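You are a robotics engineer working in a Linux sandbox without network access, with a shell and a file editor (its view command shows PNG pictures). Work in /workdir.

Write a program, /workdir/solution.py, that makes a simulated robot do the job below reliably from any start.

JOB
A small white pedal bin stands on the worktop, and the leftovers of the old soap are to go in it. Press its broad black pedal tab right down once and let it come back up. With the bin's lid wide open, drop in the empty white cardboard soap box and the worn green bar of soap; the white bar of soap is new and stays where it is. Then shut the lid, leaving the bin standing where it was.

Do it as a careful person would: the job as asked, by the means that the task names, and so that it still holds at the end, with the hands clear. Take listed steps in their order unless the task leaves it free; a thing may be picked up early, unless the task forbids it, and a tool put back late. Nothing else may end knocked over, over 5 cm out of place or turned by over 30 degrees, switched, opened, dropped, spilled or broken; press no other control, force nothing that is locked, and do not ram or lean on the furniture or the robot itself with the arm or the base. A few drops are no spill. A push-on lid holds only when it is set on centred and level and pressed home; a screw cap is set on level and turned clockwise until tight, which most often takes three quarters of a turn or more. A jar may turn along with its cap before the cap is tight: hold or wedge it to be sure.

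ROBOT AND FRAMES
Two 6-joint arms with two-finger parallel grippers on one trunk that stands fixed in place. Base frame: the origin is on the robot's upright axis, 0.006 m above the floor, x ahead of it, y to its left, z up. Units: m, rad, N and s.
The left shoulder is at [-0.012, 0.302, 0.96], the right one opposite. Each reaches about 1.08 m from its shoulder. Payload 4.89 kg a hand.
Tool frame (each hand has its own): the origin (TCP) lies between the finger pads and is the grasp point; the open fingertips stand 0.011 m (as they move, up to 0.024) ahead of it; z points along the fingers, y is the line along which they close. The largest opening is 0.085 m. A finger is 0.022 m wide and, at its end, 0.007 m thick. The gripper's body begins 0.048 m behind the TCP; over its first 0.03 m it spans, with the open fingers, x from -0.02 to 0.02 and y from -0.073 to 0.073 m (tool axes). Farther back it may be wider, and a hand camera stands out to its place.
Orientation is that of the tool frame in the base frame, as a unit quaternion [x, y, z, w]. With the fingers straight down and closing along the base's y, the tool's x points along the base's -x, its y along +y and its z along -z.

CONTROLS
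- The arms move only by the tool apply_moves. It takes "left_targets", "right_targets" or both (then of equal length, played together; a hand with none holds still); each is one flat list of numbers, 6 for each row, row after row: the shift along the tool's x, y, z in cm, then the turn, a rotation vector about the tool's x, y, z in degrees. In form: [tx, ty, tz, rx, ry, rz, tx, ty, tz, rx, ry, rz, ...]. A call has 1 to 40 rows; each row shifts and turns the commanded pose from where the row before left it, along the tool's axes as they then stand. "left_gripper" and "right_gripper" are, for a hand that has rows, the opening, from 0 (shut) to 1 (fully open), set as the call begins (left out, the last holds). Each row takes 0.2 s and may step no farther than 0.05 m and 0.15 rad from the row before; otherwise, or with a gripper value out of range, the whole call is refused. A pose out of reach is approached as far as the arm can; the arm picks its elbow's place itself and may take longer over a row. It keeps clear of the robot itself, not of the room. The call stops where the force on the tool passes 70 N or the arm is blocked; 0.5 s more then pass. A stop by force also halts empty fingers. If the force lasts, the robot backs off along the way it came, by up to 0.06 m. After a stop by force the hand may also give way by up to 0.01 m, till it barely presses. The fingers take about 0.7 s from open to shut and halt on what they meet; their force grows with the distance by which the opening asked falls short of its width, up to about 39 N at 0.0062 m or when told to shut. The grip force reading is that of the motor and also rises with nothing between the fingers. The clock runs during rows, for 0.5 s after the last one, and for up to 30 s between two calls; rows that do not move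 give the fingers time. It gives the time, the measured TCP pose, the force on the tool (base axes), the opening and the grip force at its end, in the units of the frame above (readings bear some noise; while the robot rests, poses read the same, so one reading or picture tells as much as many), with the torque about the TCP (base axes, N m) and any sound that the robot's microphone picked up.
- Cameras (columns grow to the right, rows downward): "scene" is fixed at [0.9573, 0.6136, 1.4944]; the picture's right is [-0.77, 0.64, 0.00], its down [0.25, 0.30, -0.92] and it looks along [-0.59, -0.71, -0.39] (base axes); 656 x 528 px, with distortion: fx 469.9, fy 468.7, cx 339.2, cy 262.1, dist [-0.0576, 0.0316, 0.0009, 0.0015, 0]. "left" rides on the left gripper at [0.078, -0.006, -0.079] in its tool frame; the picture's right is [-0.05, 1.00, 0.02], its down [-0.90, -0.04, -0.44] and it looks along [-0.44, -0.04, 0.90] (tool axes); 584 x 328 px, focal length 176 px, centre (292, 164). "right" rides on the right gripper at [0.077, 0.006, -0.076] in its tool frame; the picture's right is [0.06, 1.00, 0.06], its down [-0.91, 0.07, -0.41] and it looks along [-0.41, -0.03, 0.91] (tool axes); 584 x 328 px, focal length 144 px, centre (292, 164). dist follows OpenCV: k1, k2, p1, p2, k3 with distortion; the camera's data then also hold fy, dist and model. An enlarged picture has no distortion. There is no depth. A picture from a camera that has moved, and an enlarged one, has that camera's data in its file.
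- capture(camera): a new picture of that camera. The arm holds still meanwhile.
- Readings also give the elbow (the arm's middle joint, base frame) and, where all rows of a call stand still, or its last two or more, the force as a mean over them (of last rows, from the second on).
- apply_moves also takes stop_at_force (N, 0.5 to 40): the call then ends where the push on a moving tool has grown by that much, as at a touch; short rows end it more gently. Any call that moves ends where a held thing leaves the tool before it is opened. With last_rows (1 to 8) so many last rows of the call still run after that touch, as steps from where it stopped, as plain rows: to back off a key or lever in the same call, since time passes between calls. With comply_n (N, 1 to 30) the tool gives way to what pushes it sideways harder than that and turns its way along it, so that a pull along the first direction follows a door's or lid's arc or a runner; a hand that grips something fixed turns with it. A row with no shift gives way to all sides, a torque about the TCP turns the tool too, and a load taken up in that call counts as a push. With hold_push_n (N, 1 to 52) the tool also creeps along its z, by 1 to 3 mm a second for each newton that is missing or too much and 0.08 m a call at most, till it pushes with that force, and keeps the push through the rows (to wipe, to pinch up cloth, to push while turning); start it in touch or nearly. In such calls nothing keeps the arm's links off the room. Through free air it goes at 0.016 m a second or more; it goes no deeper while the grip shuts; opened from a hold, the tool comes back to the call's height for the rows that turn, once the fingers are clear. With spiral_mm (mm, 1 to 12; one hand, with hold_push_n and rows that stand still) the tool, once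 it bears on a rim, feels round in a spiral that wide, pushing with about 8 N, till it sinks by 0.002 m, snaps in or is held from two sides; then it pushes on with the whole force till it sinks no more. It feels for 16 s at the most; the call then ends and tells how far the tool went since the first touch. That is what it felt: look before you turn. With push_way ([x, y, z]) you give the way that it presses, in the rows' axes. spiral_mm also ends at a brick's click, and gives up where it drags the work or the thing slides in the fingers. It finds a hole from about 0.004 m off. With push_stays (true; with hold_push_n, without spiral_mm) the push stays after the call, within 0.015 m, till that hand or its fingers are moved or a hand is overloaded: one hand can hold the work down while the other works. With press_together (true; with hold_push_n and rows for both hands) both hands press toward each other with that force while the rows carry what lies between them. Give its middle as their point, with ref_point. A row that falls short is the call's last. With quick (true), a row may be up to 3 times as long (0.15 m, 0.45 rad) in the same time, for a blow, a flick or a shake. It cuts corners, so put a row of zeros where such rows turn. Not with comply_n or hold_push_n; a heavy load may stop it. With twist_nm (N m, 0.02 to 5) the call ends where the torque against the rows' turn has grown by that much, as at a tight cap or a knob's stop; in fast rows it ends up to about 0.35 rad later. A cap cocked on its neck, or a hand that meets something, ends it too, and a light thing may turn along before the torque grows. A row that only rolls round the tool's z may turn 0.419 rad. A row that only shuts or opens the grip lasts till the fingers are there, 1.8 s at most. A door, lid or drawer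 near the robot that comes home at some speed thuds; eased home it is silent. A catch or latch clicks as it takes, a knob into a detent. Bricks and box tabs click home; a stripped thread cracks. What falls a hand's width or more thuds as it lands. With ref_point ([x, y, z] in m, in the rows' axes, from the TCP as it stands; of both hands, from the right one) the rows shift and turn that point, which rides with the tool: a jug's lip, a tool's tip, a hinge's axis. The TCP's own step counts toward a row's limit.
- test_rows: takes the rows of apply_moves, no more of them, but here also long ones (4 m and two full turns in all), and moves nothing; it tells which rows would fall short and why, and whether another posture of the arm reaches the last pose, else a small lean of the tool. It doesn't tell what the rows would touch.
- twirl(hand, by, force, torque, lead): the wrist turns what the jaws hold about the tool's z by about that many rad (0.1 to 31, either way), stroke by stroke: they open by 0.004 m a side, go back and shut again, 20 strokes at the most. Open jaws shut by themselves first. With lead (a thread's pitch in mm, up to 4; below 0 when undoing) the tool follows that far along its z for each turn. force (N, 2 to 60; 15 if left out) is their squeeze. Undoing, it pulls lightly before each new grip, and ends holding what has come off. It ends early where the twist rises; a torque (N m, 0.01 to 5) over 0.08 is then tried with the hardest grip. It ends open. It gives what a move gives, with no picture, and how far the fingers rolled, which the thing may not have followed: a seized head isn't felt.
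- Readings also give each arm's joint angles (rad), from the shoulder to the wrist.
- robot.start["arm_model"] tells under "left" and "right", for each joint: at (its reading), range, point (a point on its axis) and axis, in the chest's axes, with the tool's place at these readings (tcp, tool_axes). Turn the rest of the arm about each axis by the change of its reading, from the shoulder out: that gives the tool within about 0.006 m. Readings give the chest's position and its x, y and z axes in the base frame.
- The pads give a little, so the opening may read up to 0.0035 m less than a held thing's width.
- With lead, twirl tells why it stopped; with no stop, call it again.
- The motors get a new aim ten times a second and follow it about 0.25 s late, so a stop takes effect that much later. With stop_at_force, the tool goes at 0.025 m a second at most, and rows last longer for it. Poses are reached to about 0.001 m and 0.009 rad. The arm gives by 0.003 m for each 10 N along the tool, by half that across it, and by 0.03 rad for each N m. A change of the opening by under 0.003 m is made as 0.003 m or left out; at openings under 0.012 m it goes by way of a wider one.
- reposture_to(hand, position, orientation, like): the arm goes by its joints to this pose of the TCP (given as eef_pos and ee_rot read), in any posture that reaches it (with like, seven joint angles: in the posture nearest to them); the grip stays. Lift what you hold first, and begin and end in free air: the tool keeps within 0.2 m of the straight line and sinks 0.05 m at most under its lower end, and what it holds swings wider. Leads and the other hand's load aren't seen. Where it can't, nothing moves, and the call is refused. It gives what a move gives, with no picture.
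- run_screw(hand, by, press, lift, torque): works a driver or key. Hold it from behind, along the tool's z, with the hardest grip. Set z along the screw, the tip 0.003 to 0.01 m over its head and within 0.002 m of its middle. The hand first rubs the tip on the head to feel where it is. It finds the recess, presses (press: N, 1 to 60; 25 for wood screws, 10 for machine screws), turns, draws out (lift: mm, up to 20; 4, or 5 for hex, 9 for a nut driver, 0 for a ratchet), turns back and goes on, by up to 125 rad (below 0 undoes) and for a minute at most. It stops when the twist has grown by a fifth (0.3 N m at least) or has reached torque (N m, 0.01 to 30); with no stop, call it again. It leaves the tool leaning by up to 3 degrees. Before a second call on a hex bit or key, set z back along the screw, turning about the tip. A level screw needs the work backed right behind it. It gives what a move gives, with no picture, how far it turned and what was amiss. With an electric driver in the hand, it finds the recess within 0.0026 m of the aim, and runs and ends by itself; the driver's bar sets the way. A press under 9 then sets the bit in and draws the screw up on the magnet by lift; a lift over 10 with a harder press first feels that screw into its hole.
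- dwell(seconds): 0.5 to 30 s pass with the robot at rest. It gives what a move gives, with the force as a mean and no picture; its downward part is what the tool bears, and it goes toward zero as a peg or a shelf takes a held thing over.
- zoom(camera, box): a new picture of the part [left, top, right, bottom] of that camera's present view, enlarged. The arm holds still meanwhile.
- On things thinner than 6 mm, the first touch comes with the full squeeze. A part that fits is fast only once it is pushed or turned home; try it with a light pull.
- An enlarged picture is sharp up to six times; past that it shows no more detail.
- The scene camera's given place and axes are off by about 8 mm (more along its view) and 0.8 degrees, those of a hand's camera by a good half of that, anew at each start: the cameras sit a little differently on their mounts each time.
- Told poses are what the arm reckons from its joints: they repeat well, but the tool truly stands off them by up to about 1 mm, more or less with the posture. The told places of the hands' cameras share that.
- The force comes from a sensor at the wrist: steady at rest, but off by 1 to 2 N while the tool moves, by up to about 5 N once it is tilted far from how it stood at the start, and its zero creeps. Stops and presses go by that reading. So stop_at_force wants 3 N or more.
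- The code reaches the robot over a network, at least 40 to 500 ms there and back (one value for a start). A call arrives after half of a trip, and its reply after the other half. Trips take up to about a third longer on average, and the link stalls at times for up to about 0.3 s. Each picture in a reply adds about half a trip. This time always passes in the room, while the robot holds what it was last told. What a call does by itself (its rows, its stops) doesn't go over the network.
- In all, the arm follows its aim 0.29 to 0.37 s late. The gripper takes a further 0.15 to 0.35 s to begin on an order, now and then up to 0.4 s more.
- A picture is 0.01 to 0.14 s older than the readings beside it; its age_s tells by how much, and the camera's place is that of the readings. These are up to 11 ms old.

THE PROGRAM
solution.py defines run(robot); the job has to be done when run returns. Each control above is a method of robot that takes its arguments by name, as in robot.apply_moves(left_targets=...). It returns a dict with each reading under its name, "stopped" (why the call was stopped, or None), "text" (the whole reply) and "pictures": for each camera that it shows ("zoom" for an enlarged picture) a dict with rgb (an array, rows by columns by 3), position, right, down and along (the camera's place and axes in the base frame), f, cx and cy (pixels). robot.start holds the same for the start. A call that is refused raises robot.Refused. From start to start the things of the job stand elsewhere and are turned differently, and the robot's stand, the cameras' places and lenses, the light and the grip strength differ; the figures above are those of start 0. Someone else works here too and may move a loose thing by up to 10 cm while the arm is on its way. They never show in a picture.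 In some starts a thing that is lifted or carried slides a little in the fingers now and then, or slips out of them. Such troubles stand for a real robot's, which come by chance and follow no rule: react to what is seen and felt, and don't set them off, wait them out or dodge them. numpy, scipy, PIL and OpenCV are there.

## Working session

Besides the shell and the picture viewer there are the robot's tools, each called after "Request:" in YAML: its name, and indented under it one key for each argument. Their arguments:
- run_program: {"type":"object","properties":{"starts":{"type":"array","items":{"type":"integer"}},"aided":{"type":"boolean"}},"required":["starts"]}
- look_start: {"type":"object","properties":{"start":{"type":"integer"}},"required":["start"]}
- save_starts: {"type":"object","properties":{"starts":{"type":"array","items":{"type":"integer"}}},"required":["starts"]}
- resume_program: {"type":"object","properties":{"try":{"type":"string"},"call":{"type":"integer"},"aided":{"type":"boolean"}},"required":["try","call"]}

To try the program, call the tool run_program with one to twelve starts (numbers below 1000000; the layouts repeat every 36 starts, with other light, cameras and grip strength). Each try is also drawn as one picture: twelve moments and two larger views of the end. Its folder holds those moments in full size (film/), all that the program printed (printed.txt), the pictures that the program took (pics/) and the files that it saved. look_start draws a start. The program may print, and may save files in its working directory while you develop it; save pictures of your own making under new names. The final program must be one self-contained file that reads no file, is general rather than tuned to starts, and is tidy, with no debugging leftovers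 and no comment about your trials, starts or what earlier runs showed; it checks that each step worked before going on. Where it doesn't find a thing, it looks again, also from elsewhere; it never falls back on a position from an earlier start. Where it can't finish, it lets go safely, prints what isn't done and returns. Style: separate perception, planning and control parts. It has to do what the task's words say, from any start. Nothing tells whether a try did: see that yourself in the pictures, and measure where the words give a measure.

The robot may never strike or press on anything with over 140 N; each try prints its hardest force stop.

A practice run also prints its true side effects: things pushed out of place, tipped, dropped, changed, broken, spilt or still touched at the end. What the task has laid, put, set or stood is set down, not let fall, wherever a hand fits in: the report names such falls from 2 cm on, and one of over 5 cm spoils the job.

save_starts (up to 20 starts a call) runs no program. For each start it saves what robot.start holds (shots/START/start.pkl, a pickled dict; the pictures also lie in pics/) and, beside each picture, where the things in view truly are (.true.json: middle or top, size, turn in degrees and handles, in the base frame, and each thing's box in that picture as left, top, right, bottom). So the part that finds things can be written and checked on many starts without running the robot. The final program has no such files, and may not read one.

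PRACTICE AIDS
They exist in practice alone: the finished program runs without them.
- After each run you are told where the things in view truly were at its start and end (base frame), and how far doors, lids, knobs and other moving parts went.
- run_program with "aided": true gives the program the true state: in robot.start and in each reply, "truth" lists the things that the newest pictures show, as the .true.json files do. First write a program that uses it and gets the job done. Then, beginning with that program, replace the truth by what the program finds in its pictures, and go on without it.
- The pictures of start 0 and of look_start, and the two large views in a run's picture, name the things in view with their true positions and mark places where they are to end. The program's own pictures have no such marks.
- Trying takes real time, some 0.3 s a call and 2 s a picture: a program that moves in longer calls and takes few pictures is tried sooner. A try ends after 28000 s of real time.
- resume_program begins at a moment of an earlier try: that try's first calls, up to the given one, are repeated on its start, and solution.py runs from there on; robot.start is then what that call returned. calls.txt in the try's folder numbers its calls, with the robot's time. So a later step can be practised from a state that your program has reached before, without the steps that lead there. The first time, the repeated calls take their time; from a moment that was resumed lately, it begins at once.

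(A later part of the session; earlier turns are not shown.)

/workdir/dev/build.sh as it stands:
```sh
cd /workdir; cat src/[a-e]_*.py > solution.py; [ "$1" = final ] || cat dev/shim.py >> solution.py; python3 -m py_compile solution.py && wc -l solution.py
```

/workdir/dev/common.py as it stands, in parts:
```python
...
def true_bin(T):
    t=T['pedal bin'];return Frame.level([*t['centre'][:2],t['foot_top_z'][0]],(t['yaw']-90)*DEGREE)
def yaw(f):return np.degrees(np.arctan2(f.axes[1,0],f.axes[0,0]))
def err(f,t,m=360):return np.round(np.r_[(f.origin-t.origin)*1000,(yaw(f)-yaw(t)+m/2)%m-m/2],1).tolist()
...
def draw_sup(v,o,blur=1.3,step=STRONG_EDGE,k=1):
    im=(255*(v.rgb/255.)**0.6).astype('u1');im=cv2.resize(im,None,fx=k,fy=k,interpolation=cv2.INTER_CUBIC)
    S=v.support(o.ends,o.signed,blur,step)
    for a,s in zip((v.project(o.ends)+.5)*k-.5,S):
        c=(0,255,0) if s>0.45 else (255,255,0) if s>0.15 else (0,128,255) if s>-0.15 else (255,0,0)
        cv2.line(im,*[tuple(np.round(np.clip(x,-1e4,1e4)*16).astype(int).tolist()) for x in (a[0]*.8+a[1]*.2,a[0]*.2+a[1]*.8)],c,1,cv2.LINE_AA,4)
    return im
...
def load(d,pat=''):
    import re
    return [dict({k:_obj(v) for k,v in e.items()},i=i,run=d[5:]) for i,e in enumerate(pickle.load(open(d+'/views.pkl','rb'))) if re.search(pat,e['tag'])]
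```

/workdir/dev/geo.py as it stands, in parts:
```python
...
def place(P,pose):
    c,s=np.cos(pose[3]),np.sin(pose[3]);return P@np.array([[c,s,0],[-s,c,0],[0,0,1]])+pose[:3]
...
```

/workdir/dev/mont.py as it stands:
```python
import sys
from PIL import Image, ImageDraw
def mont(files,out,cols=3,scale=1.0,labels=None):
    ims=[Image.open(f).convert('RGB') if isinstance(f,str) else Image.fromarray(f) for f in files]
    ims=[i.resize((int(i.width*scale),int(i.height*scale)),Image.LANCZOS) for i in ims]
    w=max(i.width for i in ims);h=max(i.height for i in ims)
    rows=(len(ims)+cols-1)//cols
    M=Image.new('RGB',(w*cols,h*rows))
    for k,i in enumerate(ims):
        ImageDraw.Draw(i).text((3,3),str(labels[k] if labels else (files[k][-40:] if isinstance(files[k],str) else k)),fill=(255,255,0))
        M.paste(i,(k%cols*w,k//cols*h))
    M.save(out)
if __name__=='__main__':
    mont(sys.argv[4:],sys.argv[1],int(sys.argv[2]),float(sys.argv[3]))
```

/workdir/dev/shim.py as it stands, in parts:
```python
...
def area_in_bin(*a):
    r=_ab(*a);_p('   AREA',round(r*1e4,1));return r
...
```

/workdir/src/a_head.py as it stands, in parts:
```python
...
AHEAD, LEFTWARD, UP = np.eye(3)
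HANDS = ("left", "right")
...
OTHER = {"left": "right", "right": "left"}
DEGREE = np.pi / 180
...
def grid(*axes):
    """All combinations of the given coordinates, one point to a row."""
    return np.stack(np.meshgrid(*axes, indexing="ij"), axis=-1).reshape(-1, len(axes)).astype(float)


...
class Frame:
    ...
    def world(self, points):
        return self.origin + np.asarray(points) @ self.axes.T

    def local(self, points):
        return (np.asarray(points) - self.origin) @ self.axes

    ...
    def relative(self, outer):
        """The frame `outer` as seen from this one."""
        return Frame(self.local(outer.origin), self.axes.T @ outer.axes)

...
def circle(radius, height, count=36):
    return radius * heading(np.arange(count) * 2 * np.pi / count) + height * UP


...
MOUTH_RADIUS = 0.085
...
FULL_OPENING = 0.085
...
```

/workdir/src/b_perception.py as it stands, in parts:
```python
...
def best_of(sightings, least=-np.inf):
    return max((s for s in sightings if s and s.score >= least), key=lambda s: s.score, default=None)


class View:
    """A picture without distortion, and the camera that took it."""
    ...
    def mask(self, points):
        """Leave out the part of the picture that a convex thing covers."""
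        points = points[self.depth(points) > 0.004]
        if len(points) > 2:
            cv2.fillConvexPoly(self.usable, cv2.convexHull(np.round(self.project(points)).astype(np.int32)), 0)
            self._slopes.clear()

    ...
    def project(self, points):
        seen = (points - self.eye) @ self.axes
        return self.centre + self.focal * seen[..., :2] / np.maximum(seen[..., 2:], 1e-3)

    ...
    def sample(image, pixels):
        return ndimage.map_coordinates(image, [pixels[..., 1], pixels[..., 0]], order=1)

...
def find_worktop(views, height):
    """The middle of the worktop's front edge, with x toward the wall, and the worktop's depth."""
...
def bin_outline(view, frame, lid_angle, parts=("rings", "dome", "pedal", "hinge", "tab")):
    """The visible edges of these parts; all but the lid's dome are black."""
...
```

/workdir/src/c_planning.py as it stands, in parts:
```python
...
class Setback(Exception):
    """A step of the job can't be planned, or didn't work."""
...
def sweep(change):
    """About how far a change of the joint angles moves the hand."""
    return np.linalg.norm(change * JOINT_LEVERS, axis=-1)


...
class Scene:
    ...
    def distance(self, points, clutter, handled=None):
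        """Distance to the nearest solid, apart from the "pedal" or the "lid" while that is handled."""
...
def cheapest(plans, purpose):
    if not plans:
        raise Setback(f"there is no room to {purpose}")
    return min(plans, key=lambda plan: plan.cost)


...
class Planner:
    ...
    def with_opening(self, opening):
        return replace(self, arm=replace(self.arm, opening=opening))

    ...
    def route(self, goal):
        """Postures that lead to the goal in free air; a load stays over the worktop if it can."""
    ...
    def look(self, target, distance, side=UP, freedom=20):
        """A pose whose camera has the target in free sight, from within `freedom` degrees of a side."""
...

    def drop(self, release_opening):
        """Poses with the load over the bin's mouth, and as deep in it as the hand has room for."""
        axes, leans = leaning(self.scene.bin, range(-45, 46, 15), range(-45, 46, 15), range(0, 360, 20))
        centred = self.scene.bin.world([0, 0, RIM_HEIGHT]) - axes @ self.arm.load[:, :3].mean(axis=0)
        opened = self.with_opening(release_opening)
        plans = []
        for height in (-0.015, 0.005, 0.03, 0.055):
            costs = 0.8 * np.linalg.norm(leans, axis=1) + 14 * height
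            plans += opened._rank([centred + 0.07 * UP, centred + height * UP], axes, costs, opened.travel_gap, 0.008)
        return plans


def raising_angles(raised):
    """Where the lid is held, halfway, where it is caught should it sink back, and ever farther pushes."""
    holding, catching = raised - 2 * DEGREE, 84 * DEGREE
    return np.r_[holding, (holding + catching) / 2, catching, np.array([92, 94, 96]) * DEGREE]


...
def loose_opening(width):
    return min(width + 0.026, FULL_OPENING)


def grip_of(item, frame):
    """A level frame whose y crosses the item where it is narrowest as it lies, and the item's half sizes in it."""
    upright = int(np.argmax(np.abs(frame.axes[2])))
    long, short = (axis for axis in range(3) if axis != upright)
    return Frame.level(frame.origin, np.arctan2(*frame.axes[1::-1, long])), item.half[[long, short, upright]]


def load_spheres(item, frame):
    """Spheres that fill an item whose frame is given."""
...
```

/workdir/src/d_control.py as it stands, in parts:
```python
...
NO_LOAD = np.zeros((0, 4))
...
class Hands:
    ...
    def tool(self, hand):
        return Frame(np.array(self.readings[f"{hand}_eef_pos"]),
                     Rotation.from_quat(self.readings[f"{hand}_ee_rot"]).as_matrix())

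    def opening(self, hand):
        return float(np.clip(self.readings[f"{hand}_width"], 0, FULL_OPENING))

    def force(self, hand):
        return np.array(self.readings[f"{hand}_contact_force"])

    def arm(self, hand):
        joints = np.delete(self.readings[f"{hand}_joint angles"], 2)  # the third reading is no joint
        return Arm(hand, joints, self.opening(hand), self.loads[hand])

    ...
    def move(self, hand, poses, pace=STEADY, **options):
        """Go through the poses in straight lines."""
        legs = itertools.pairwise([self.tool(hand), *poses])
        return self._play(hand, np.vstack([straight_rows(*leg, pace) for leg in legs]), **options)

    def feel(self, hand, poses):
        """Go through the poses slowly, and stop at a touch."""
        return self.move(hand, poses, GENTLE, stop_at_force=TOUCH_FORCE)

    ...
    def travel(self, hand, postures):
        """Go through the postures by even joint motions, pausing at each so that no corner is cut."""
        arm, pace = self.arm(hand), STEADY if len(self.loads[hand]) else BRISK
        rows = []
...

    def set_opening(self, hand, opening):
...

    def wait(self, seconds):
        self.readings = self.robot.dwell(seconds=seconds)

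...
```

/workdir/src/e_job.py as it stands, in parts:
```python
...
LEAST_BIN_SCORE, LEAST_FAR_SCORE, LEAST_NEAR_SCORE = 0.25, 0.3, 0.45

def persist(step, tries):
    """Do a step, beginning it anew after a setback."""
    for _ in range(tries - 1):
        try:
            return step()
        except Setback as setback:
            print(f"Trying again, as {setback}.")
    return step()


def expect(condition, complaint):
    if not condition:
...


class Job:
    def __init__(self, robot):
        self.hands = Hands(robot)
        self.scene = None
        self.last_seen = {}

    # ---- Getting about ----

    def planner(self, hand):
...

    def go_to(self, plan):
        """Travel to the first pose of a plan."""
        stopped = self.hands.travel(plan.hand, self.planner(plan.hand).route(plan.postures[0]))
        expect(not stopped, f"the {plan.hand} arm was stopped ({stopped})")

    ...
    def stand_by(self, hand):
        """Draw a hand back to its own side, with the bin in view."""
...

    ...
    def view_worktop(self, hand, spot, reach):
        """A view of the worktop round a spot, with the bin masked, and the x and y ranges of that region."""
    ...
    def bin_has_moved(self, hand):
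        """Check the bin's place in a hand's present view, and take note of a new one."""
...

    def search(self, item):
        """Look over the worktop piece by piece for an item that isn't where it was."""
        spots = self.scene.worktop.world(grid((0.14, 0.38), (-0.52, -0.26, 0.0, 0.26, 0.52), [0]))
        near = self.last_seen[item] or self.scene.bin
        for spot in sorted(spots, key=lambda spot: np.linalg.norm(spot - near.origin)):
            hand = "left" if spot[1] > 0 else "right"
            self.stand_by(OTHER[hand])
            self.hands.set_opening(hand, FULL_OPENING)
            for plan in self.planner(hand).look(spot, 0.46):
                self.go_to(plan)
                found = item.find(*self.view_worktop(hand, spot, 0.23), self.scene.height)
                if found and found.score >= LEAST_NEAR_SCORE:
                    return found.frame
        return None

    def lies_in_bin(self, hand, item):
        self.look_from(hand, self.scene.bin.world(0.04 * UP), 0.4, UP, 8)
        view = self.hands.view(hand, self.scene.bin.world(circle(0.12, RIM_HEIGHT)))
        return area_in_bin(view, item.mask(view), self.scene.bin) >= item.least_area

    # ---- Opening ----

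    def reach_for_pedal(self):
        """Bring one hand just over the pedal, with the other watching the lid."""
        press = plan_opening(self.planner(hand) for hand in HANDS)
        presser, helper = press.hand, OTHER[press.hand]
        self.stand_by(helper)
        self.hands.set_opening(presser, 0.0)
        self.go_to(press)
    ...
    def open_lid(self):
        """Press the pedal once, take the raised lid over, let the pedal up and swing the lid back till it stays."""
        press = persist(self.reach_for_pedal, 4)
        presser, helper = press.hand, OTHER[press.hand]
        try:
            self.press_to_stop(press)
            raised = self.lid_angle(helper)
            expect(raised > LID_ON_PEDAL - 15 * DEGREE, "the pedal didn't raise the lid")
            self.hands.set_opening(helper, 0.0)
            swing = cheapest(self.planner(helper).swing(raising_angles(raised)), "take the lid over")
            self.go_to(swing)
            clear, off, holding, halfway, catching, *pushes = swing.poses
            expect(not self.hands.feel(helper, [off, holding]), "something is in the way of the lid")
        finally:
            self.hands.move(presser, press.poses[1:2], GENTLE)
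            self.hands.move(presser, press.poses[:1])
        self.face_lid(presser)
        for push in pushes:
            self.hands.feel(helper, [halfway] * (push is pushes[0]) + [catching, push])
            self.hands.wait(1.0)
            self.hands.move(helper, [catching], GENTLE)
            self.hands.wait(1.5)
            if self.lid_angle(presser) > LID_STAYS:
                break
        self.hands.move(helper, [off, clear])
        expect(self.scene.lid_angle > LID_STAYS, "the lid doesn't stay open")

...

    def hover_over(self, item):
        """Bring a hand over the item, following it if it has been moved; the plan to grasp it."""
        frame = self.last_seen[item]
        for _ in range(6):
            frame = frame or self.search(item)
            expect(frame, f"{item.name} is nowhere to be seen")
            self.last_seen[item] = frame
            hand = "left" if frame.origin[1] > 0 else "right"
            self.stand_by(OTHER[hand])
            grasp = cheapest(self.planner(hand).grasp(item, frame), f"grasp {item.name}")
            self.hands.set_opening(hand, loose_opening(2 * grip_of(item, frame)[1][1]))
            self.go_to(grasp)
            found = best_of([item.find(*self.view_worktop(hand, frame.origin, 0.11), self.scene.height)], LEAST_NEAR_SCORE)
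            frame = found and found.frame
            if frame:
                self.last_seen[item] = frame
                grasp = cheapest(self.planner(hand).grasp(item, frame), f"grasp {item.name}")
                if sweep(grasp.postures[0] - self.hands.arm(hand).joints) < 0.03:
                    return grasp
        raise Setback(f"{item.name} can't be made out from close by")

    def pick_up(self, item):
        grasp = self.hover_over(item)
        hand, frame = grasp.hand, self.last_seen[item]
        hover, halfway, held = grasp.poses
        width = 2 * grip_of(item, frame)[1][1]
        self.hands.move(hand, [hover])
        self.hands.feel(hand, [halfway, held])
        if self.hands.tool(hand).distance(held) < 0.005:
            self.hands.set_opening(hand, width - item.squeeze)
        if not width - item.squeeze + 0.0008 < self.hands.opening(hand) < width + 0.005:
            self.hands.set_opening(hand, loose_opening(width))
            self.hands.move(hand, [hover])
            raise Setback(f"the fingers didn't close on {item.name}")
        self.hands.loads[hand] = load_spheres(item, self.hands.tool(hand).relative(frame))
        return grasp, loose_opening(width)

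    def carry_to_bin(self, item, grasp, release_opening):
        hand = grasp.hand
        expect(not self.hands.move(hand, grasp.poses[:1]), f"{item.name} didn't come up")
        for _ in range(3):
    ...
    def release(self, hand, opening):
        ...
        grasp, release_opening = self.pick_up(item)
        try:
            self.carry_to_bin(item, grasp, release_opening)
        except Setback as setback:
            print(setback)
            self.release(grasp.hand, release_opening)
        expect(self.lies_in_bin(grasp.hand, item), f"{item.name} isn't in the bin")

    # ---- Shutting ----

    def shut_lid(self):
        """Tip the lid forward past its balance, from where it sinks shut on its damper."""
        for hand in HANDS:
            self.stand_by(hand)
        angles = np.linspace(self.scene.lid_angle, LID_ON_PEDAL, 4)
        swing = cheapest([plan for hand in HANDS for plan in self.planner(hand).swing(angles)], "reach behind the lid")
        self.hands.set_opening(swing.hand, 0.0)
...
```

View /workdir/dev/m1.png

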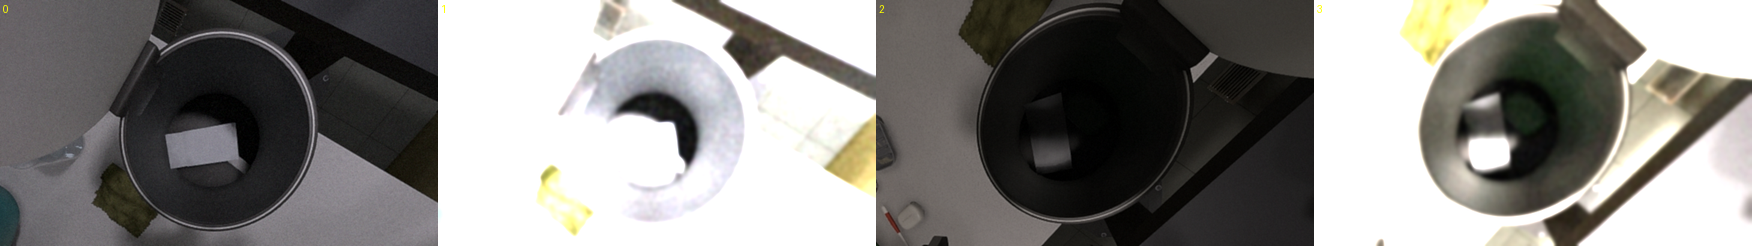

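```bash
cd /workdir && python3 - <<'E'
s=open('/workdir/src/e_job.py').read()
a=s.index('    def search(self');b=s.index('    # ---- Opening')
s=s[:a]+'''    def search(self, item, near, reach=np.inf, sides=(UP,)):
        """Look over the worktop piece by piece for an item, beginning near a place."""
        spots = self.scene.worktop.world(grid((0.13, 0.38), (-0.54, -0.27, 0.0, 0.27, 0.54), [0]))
        distances = np.hypot(*(spots - near)[:, :2].T)
        for side, spot in itertools.product(sides, spots[np.argsort(distances)][np.sort(distances) < reach]):
            hand = nearer_hand(spot)
            self.stand_by(OTHER[hand])
            self.hands.set_opening(hand, FULL_OPENING)
            for plan in self.planner(hand).look(spot, 0.46, side):
                self.go_to(plan)
                found = item.find(*self.view_worktop(hand, spot, 0.23), self.scene.height)
                if found and found.score >= LEAST_NEAR_SCORE:
                    return found.frame
        return None

    def seen_in_bin(self, hand, item):
        floor = self.scene.bin.world(0.04 * UP)
        for plan in self.planner(hand).look(floor, 0.4, UP, 8):
            self.go_to(plan)
        view = self.hands.view(hand, floor + circle(MOUTH_RADIUS, 0))
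        return area_in_bin(view, item.mask(view), self.scene.bin) >= item.least_area

'''+s[b:]
a=s.index('    def hover_over(self');b=s.index('    # ---- Shutting')
s=s[:a]+'''    def hover_over(self, item):
        """Bring a hand over the item, following it if it has been moved; the plan to grasp it."""
        frame, near = self.last_seen[item], self.scene.bin.origin
        for _ in range(6):
            frame = frame or self.search(item, near, sides=(UP, UP - 0.7 * AHEAD))
            if not frame:
                raise DeadEnd(f"{item.name} is nowhere to be seen")
            near, hand = frame.origin, nearer_hand(frame.origin - self.scene.bin.origin)
            self.stand_by(OTHER[hand])
            grasp = cheapest(self.planner(hand).grasp(item, frame), f"grasp {item.name}")
            self.hands.set_opening(hand, loose_opening(2 * grip_of(item, frame)[1][1]))
            self.go_to(grasp)
            found = best_of([item.find(*self.view_worktop(hand, near, 0.11), self.scene.height)], LEAST_NEAR_SCORE)
            frame = self.last_seen[item] = found and found.frame
            if frame:
                grasp = cheapest(self.planner(hand).grasp(item, frame), f"grasp {item.name}")
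                if sweep(grasp.postures[0] - self.hands.arm(hand).joints) < 0.03:
                    return grasp
        raise Setback(f"{item.name} can't be made out from close by")

    def pick_up(self, item):
        grasp = self.hover_over(item)
        hand, frame = grasp.hand, self.last_seen[item]
        hover, halfway, held = grasp.poses
        width = 2 * grip_of(item, frame)[1][1]
        self.hands.move(hand, [hover])
        self.hands.feel(hand, [halfway, held])
        if self.hands.tool(hand).distance(held) < 0.005:
            self.hands.set_opening(hand, width - item.squeeze)
        if not (self.hands.grips(hand) and self.hands.opening(hand) < width + 0.005):
            self.hands.release(hand)
            self.hands.move(hand, [hover])
            raise Setback(f"the fingers didn't close on {item.name}")
        self.hands.loads[hand] = load_spheres(item, self.hands.tool(hand).relative(frame))
        return grasp

    def drop_in(self, hand):
        """Carry the load over the bin's mouth and let it go there; False if it has slipped out."""
        if not self.hands.grips(hand):
            return False
        drop = cheapest(self.planner(hand).drop(), "reach over the bin")
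        self.go_to(drop)
        expect(not self.bin_has_moved(OTHER[hand]), "the bin has been moved")
        self.hands.feel(hand, drop.poses[1:])
        self.hands.release(hand)
        self.hands.move(hand, drop.poses[:1])
        return True

    def let_go(self, grasp):
        """Open the hand; what it still holds is first set down where it was taken."""
        holding = self.hands.grips(grasp.hand)
        if holding:
            self.go_to(grasp)
            self.hands.feel(grasp.hand, grasp.poses[1:])
        self.hands.release(grasp.hand)
        if self.hands.tool(grasp.hand).origin[2] < grasp.poses[0].origin[2] - 0.01:
            self.hands.move(grasp.hand, grasp.poses[:1])

    def throw_away(self, item):
        grasp = self.pick_up(item)
        hand = grasp.hand
        try:
            self.hands.move(hand, grasp.poses[:1])
            dropped_in = persist(lambda: self.drop_in(hand), 4)
        finally:
            if len(self.hands.loads[hand]):
                self.let_go(grasp)
        parted = self.hands.tool(hand).origin
        if np.hypot(*self.scene.bin.local(parted)[:2]) < 0.17 and self.seen_in_bin(hand, item):
            return
        self.last_seen[item] = self.search(item, parted, 0.35)
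        expect(dropped_in and not self.last_seen[item], f"{item.name} didn't land in the bin")

'''+s[b:]
s=s.replace('''        except Setback as setback:
            print(f"Trying''','''        except DeadEnd:
            raise
        except Setback as setback:
            print(f"Trying''')
s=s.replace('''def persist(''','''class DeadEnd(Setback):
    """A setback after which another try would be in vain."""


def persist(''')
s=s.replace('''class Job:''','''def nearer_hand(place):
    return "left" if place[1] > 0 else "right"


class Job:''')
s=s.replace('''        stopped = self.hands.travel(plan.hand, self.planner(plan.hand).route(plan.postures[0]))
        expect(not stopped, f"the {plan.hand} arm was stopped ({stopped})")''','''        if sweep(plan.postures[0] - self.hands.arm(plan.hand).joints) > 0.003:
            stopped = self.hands.travel(plan.hand, self.planner(plan.hand).route(plan.postures[0]))
            expect(not stopped, f"the {plan.hand} arm was stopped ({stopped})")''')
s=s.replace("self.hands.wait(1.5)","self.hands.wait(3.0)")
open('/workdir/src/e_job.py','w').write(s)
s=open('/workdir/src/d_control.py').read()
s=s.replace('''    def force(self, hand):
        return np.array(self.readings[f"{hand}_contact_force"])
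''','''    def grips(self, hand):
        return self.readings[f"{hand}_finger_force"] > 2.0 and self.opening(hand) > 0.01
''')
s=s.replace('''    def wait(''','''    def release(self, hand):
        self.set_opening(hand, loose_opening(self.opening(hand)))
        self.loads[hand] = NO_LOAD

    def wait(''')
open('/workdir/src/d_control.py','w').write(s)
s=open('/workdir/src/c_planning.py').read()
s=s.replace("def drop(self, release_opening)","def drop(self)").replace("self.with_opening(release_opening)","self.with_opening(loose_opening(self.arm.opening))").replace("[92, 94, 96]","[93, 95, 97]")
open('/workdir/src/c_planning.py','w').write(s)
E
bash dev/build.sh
```

```text
1476 solution.py
```

Request:
run_program:
  starts: [13,1,4]
  aided: true

```text
start 13: the program ran to its end; ended at 32 s after 22 calls; force stops 0; side effects: none; picture: runs/009_start13/film.png
truly, at the start (base frame, m): pedal middle [0.784, 0.001, 0.869], turned to -0.0 degrees (shut 0.0, open 6.0); pedal bin lid middle [0.673, 0.045, 1.073], turned to -0.0 degrees (shut 0.0, open 94.0); empty soap box middle [0.467, 0.133, 0.854], turned 90.0 degrees; pedal bin middle [0.672, 0.046, 0.943], turned 68.0 degrees; bar of soap middle [0.421, -0.126, 0.841], turned 36.0 degrees
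truly, at the end (base frame, m): pedal middle [0.784, 0.001, 0.869], turned to -0.0 degrees (shut 0.0, open 6.0); pedal bin lid middle [0.673, 0.045, 1.073], turned to -0.0 degrees (shut 0.0, open 94.0); empty soap box middle [0.467, 0.133, 0.854], turned 90.0 degrees; pedal bin middle [0.672, 0.046, 0.943], turned 68.0 degrees; bar of soap middle [0.421, -0.126, 0.841], turned 36.0 degrees
truly, parts that move: pedal turns from 0 (shut) to 6 (open) degrees: -0 at the start, -0 to -0 on the way, -0 at the end; pedal bin lid turns from 0 (shut) to 94 (open) degrees: -0 at the start, -0 to -0 on the way, -0 at the end
Trying again, as the left arm was stopped (stopped in row 15 (left hand): the arm was blocked (forearm on something outside); the commanded pose is now the measured one).
Trying again, as the left arm was stopped (stopped in row 3 (left hand): the arm was blocked (forearm on something outside); the commanded pose is now the measured one).
Trying again, as the left arm was stopped (stopped in row 3 (left hand): the arm was blocked (forearm on something outside); the commanded pose is now the measured one).
Stopping, as the left arm was stopped (stopped in row 3 (left hand): the arm was blocked (forearm on something outside); the commanded pose is now the measured one). Not done: press the pedal and open the lid wide, drop the soap box in, drop the green soap in, shut the lid.
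cpu 14 pics 14

start 1: the program ran to its end; ended at 73 s after 34 calls; force stops 0; side effects: none; picture: runs/009_start1/film.png
truly, at the start (base frame, m): pedal middle [0.352, -0.072, 0.876], turned to -0.0 degrees (shut 0.0, open 6.0); pedal bin lid middle [0.469, -0.09, 1.08], turned to -0.0 degrees (shut 0.0, open 94.0); empty soap box middle [0.42, 0.259, 0.86], turned 82.0 degrees; pedal bin middle [0.471, -0.09, 0.949], turned -99.0 degrees; bar of soap middle [0.374, -0.485, 0.848], turned 59.0 degrees
truly, at the end (base frame, m): pedal middle [0.352, -0.072, 0.876], turned to -0.0 degrees (shut 0.0, open 6.0); pedal bin lid middle [0.469, -0.09, 1.08], turned to -0.0 degrees (shut 0.0, open 94.0); empty soap box middle [0.42, 0.259, 0.86], turned 82.0 degrees; pedal bin middle [0.471, -0.09, 0.949], turned -99.0 degrees; bar of soap middle [0.374, -0.485, 0.848], turned 59.0 degrees; wiping rag middle [0.662, -0.258, 0.842], its own corners [[0.737, -0.192, 0.838], [0.713, -0.336, 0.839], [0.682, -0.337, 0.838], [0.721, -0.197, 0.846]], 54% lying open; measuring jug middle [0.68, -0.514, 0.899], turned -145.0 degrees
truly, parts that move: pedal turns from 0 (shut) to 6 (open) degrees: -0 at the start, -0 to -0 on the way, -0 at the end; pedal bin lid turns from 0 (shut) to 94 (open) degrees: -0 at the start, -0 to -0 on the way, -0 at the end
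Trying again, as the pedal isn't free where it was seen.
Trying again, as the pedal isn't free where it was seen.
Trying again, as the pedal isn't free where it was seen.
Stopping, as the pedal isn't free where it was seen. Not done: press the pedal and open the lid wide, drop the soap box in, drop the green soap in, shut the lid.
cpu 19 pics 14

start 4: the program ran to its end; ended at 54 s after 28 calls; force stops 0; side effects: none; picture: runs/009_start4/film.png
truly, at the start (base frame, m): pedal middle [0.553, 0.031, 0.888], turned to -0.0 degrees (shut 0.0, open 6.0); pedal bin lid middle [0.665, 0.07, 1.092], turned to -0.0 degrees (shut 0.0, open 94.0); empty soap box middle [0.551, 0.536, 0.872], turned -114.0 degrees; pedal bin middle [0.666, 0.07, 0.961], turned -71.0 degrees; bar of soap middle [0.55, -0.194, 0.86], turned 178.0 degrees
truly, at the end (base frame, m): pedal middle [0.553, 0.031, 0.888], turned to -0.0 degrees (shut 0.0, open 6.0); pedal bin lid middle [0.665, 0.07, 1.092], turned to -0.0 degrees (shut 0.0, open 94.0); empty soap box middle [0.551, 0.536, 0.872], turned -114.0 degrees; pedal bin middle [0.666, 0.07, 0.961], turned -71.0 degrees; bar of soap middle [0.55, -0.194, 0.86], turned 178.0 degrees; wiping rag middle [0.763, -0.121, 0.854], its own corners [[0.829, -0.045, 0.85], [0.825, -0.192, 0.851], [0.794, -0.197, 0.85], [0.814, -0.053, 0.858]], 54% lying open; measuring jug middle [0.759, -0.319, 0.911], turned -57.0 degrees
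truly, parts that move: pedal turns from 0 (shut) to 6 (open) degrees: -0 at the start, -0 to 6.5 on the way, -0 at the end; pedal bin lid turns from 0 (shut) to 94 (open) degrees: -0 at the start, -0 to 68.2 on the way, -0 at the end; right wash counter cupboard door turns from 0 (shut) to 94 (open) degrees: 0 at the start, 0 to 0 on the way, 0 at the end
Stopping, as the pedal didn't raise the lid. Not done: press the pedal and open the lid wide, drop the soap box in, drop the green soap in, shut the lid.
cpu 8 pics 11
```

```bash
cd /workdir && cat runs/009_start13/trace.txt | cut -c1-130; tail -4 runs/009_start4/trace.txt; cat > /tmp/q.py <<'E'
import sys;sys.path.insert(0,'dev')
from common import *
ims=[]
for r,idx in (('13',(2,3,12)),('1',(2,3,8)),('4',(2,9,10))):
    E=load('runs/009_start'+r);tb=true_bin(E[0]['truth']);print(r,[err(e['scene'].bin,tb) for e in E if e['scene']])
    for i in idx:
        e=E[i];v=e['view'];b=(e['scene'] or [x['scene'] for x in E if x['scene']][0]).bin;ims.append(draw_sup(v,bin_outline(v,b,e['truth']['pedal bin lid']['now']*DEGREE)))
mont(ims,'dev/m1.png',3,1)
E
python3 /tmp/q.py
```

```text
2.0 l move<survey 6 [0.48, 0.3297, 1.3399] F [-0.2, -0.5, 0.1] w 0.0852 0.0  
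4.3 r move<survey 6 [0.4797, -0.3298, 1.3399] F [0.0, -0.2, -0.1] w 0.0852 0.1  
9.6 l move<survey 4 [0.5804, 0.2403, 1.3802] F [-0.4, -0.4, 0.3] w 0.0852 0.1  
12.4 r move<survey 4 [0.5802, -0.2399, 1.3797] F [-0.1, -0.7, -0.2] w 0.0852 0.0  
22.9 l travel<go_to<look_from 17 [0.5773, 0.4339, 1.3037] F [-1.3, 0.7, -1.0] w 0.0852 0.1 stopped in row 15 (left hand): the arm 
26.2 l travel<go_to<look_from 5 [0.576, 0.4215, 1.3049] F [-1.1, 1.5, -1.2] w 0.0852 0.0 stopped in row 3 (left hand): the arm was
28.7 l travel<go_to<look_from 4 [0.5769, 0.4265, 1.3054] F [-1.0, 0.5, -1.5] w 0.0852 0.0 stopped in row 3 (left hand): the arm wa
31.9 l travel<go_to<look_from 4 [0.5756, 0.4155, 1.3061] F [-0.9, 1.4, -0.8] w 0.0852 0.0 stopped in row 3 (left hand): the arm wa
49.1 l move<shift<press_to_stop 2 [0.5503, 0.028, 0.8962] F [0.8, 2.6, 10.8] w 0.0 26.0  
   LID 3.0 true 68.2 pedal 6.5 binerr [1.9 0.3 1.1]
52.0 l move<open_lid 8 [0.5489, 0.0287, 0.9281] F [1.6, 1.0, -0.2] w 0.0 26.6  
54.0 l move<open_lid 6 [0.4976, 0.0104, 1.0482] F [1.3, 1.0, -0.8] w 0.0 26.2  thud
13 [[2.2, -0.6, -1.9, 0.4], [2.2, -0.6, -1.9, 0.4]]
1 [[4.8, -1.1, -3.6, 82.5], [4.8, -1.1, -3.6, 82.5], [4.8, -1.1, -3.6, 82.5], [10.4, -3.9, -3.6, 72.8], [9.4, -2.3, -3.6, 52.3], [9.4, -2.3, -3.6, 52.3], [9.4, -2.3, -3.6, 52.3], [-4.7, 0.6, -3.6, 75.9]]
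4 [[1.9, 0.3, 0.1, -0.3], [1.9, 0.3, 0.1, -0.3], [1.9, 0.3, 0.1, -0.3], [1.9, 0.3, 0.1, -0.3], [1.9, 0.3, 1.1, -0.3]]
```

View /workdir/dev/m1.png

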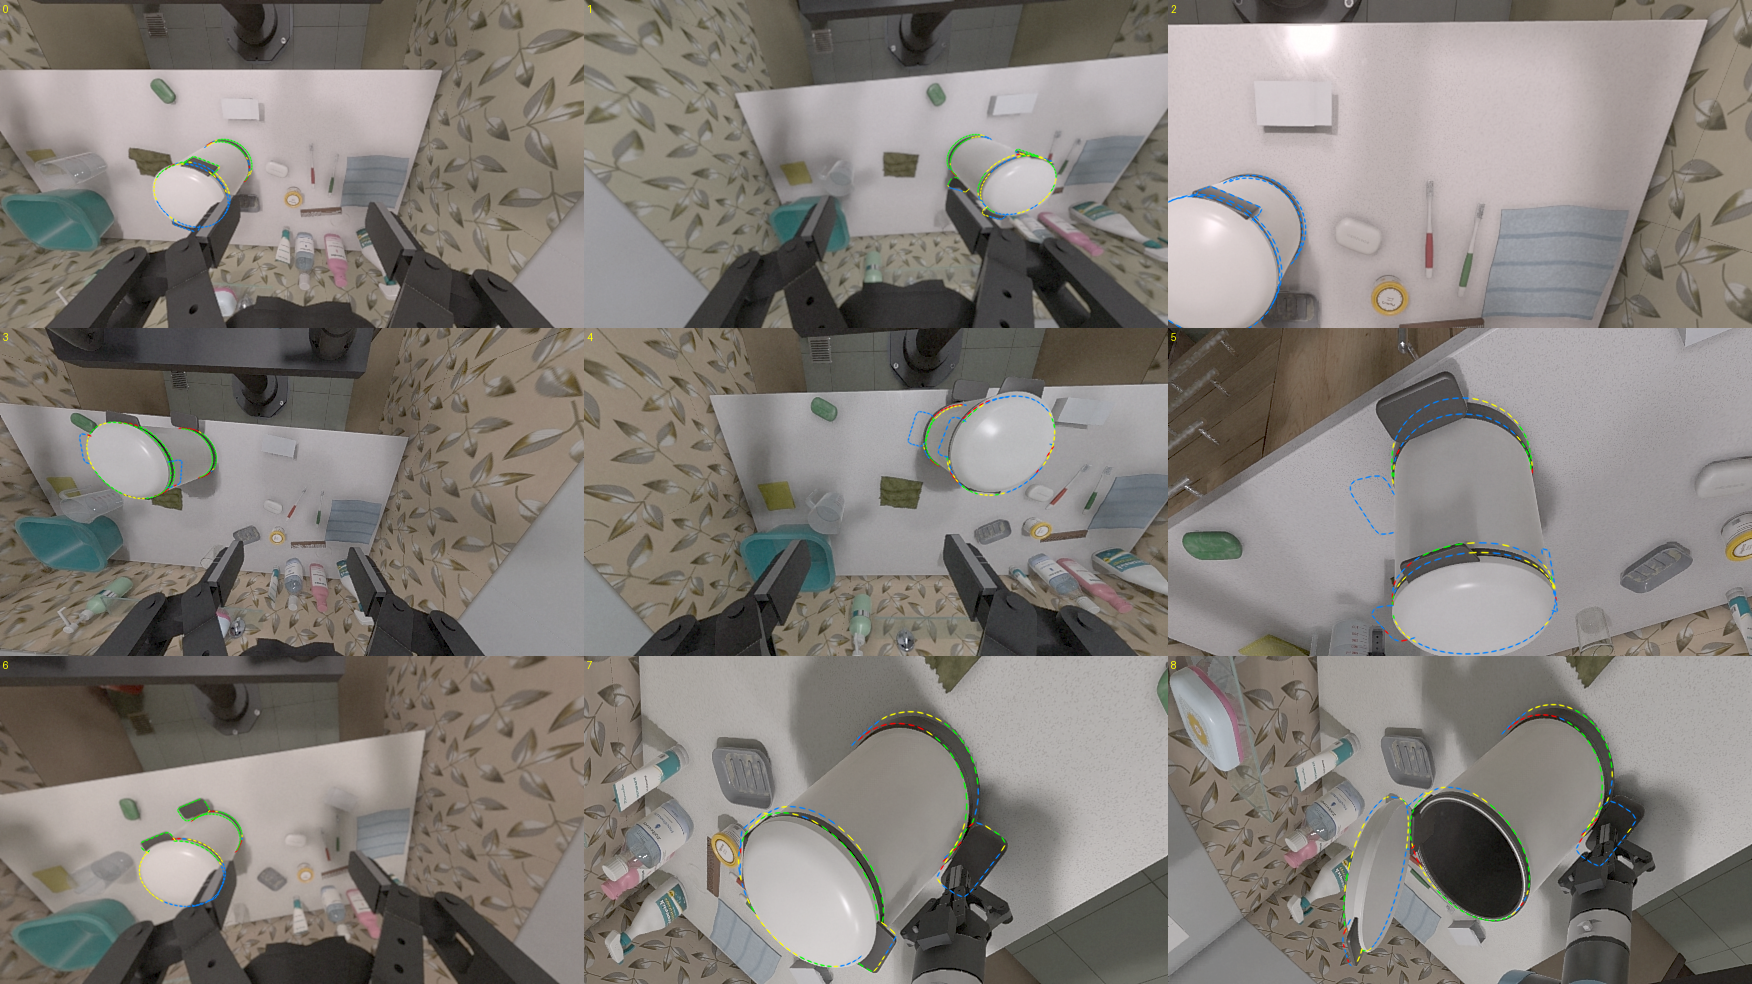

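```bash
cd /workdir && cat > /tmp/q.py <<'E'
import sys;sys.path.insert(0,'dev')
from common import *
import json
for s in range(20):
    d=pickle.load(open(f'shots/{s}/start.pkl','rb'));T={}
    for c in ['scene','left','right']:
        for t in json.load(open(f'shots/{s}/pics/000_{c}.true.json'))['things']:T.setdefault(t['name'],t)
    z=true_bin(T).origin[2];W=[View(d['pictures'][h]) for h in HANDS];e,dep=find_worktop(W,z);out=[]
    for v,sd in zip(W,(1,-1)):
        ys=np.arange(.5,1.15,.004);px=v.project(e.world(grid(np.linspace(.02,.3,15),ys*sd,[0])).reshape(15,-1,3))
        g=np.tanh(8*ndimage.gaussian_filter1d(v.sample(v.brightness,px),1.5,axis=1,order=1))*ndimage.minimum_filter1d(v.sample(v.usable,px),15,axis=1);g=g.mean(0);out+=[ys[g.argmin()]*sd,g.min()]
    print(s,'front %.2f yaw %.1f'%(e.origin[0],yaw(e)),np.round(out,2),end=' | ')
E
python3 /tmp/q.py; ls runs/009_start13/film; python3 dev/mont.py dev/m1.png 4 0.65 $(ls runs/009_start13/film/* | tail -3) shots/{2,5,9,11,15}/pics/000_scene.png
```

```text
0 front 0.36 yaw 2.5 [ 0.79 -0.91 -0.79 -0.8 ] | 1 front 0.34 yaw -1.5 [ 0.75 -0.89 -0.83 -0.82] | 2 front 0.39 yaw 0.5 [ 0.8  -0.92 -0.79 -0.88] | 3 front 0.39 yaw -4.5 [ 0.72 -0.87 -0.88 -0.89] | 4 front 0.41 yaw 6.5 [ 0.77 -0.91 -0.77 -0.93] | 5 front 0.40 yaw 0.5 [ 0.73 -0.93 -0.82 -0.9 ] | 6 front 0.36 yaw 6.0 [ 0.76 -0.94 -0.83 -0.93] | 7 front 0.33 yaw -3.0 [ 0.76 -0.89 -0.82 -0.87] | 8 front 0.36 yaw -4.5 [ 0.74 -0.9  -0.82 -0.83] | 9 front 0.36 yaw 3.5 [ 0.78 -0.88 -0.8  -0.93] | 10 front 0.39 yaw -5.5 [ 0.76 -0.93 -0.8  -0.93] | 11 front 0.35 yaw -4.5 [ 0.74 -0.96 -0.84 -0.92] | 12 front 0.35 yaw -5.5 [ 0.72 -0.91 -0.85 -0.89] | 13 front 0.35 yaw 0.5 [ 0.72 -0.91 -0.84 -0.85] | 14 front 0.36 yaw 5.0 [ 0.73 -0.93 -0.84 -0.89] | 15 front 0.32 yaw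 1.5 [ 0.76 -0.9  -0.82 -0.8 ] | 16 front 0.42 yaw 1.0 [ 0.77 -0.93 -0.8  -0.88] | 17 front 0.40 yaw 3.5 [ 0.75 -0.84 -0.81 -0.9 ] | 18 front 0.40 yaw 3.5 [ 0.74 -0.97 -0.86 -0.93] | 19 front 0.39 yaw 6.0 [ 0.7  -0.88 -0.86 -0.91] | 00_0s.png
01_0s.png
02_7s.png
03_7s.png
04_12s.png
05_12s.png
06_23s.png
07_23s.png
08_29s.png
09_29s.png
10_32s.png
11_32s.png
```

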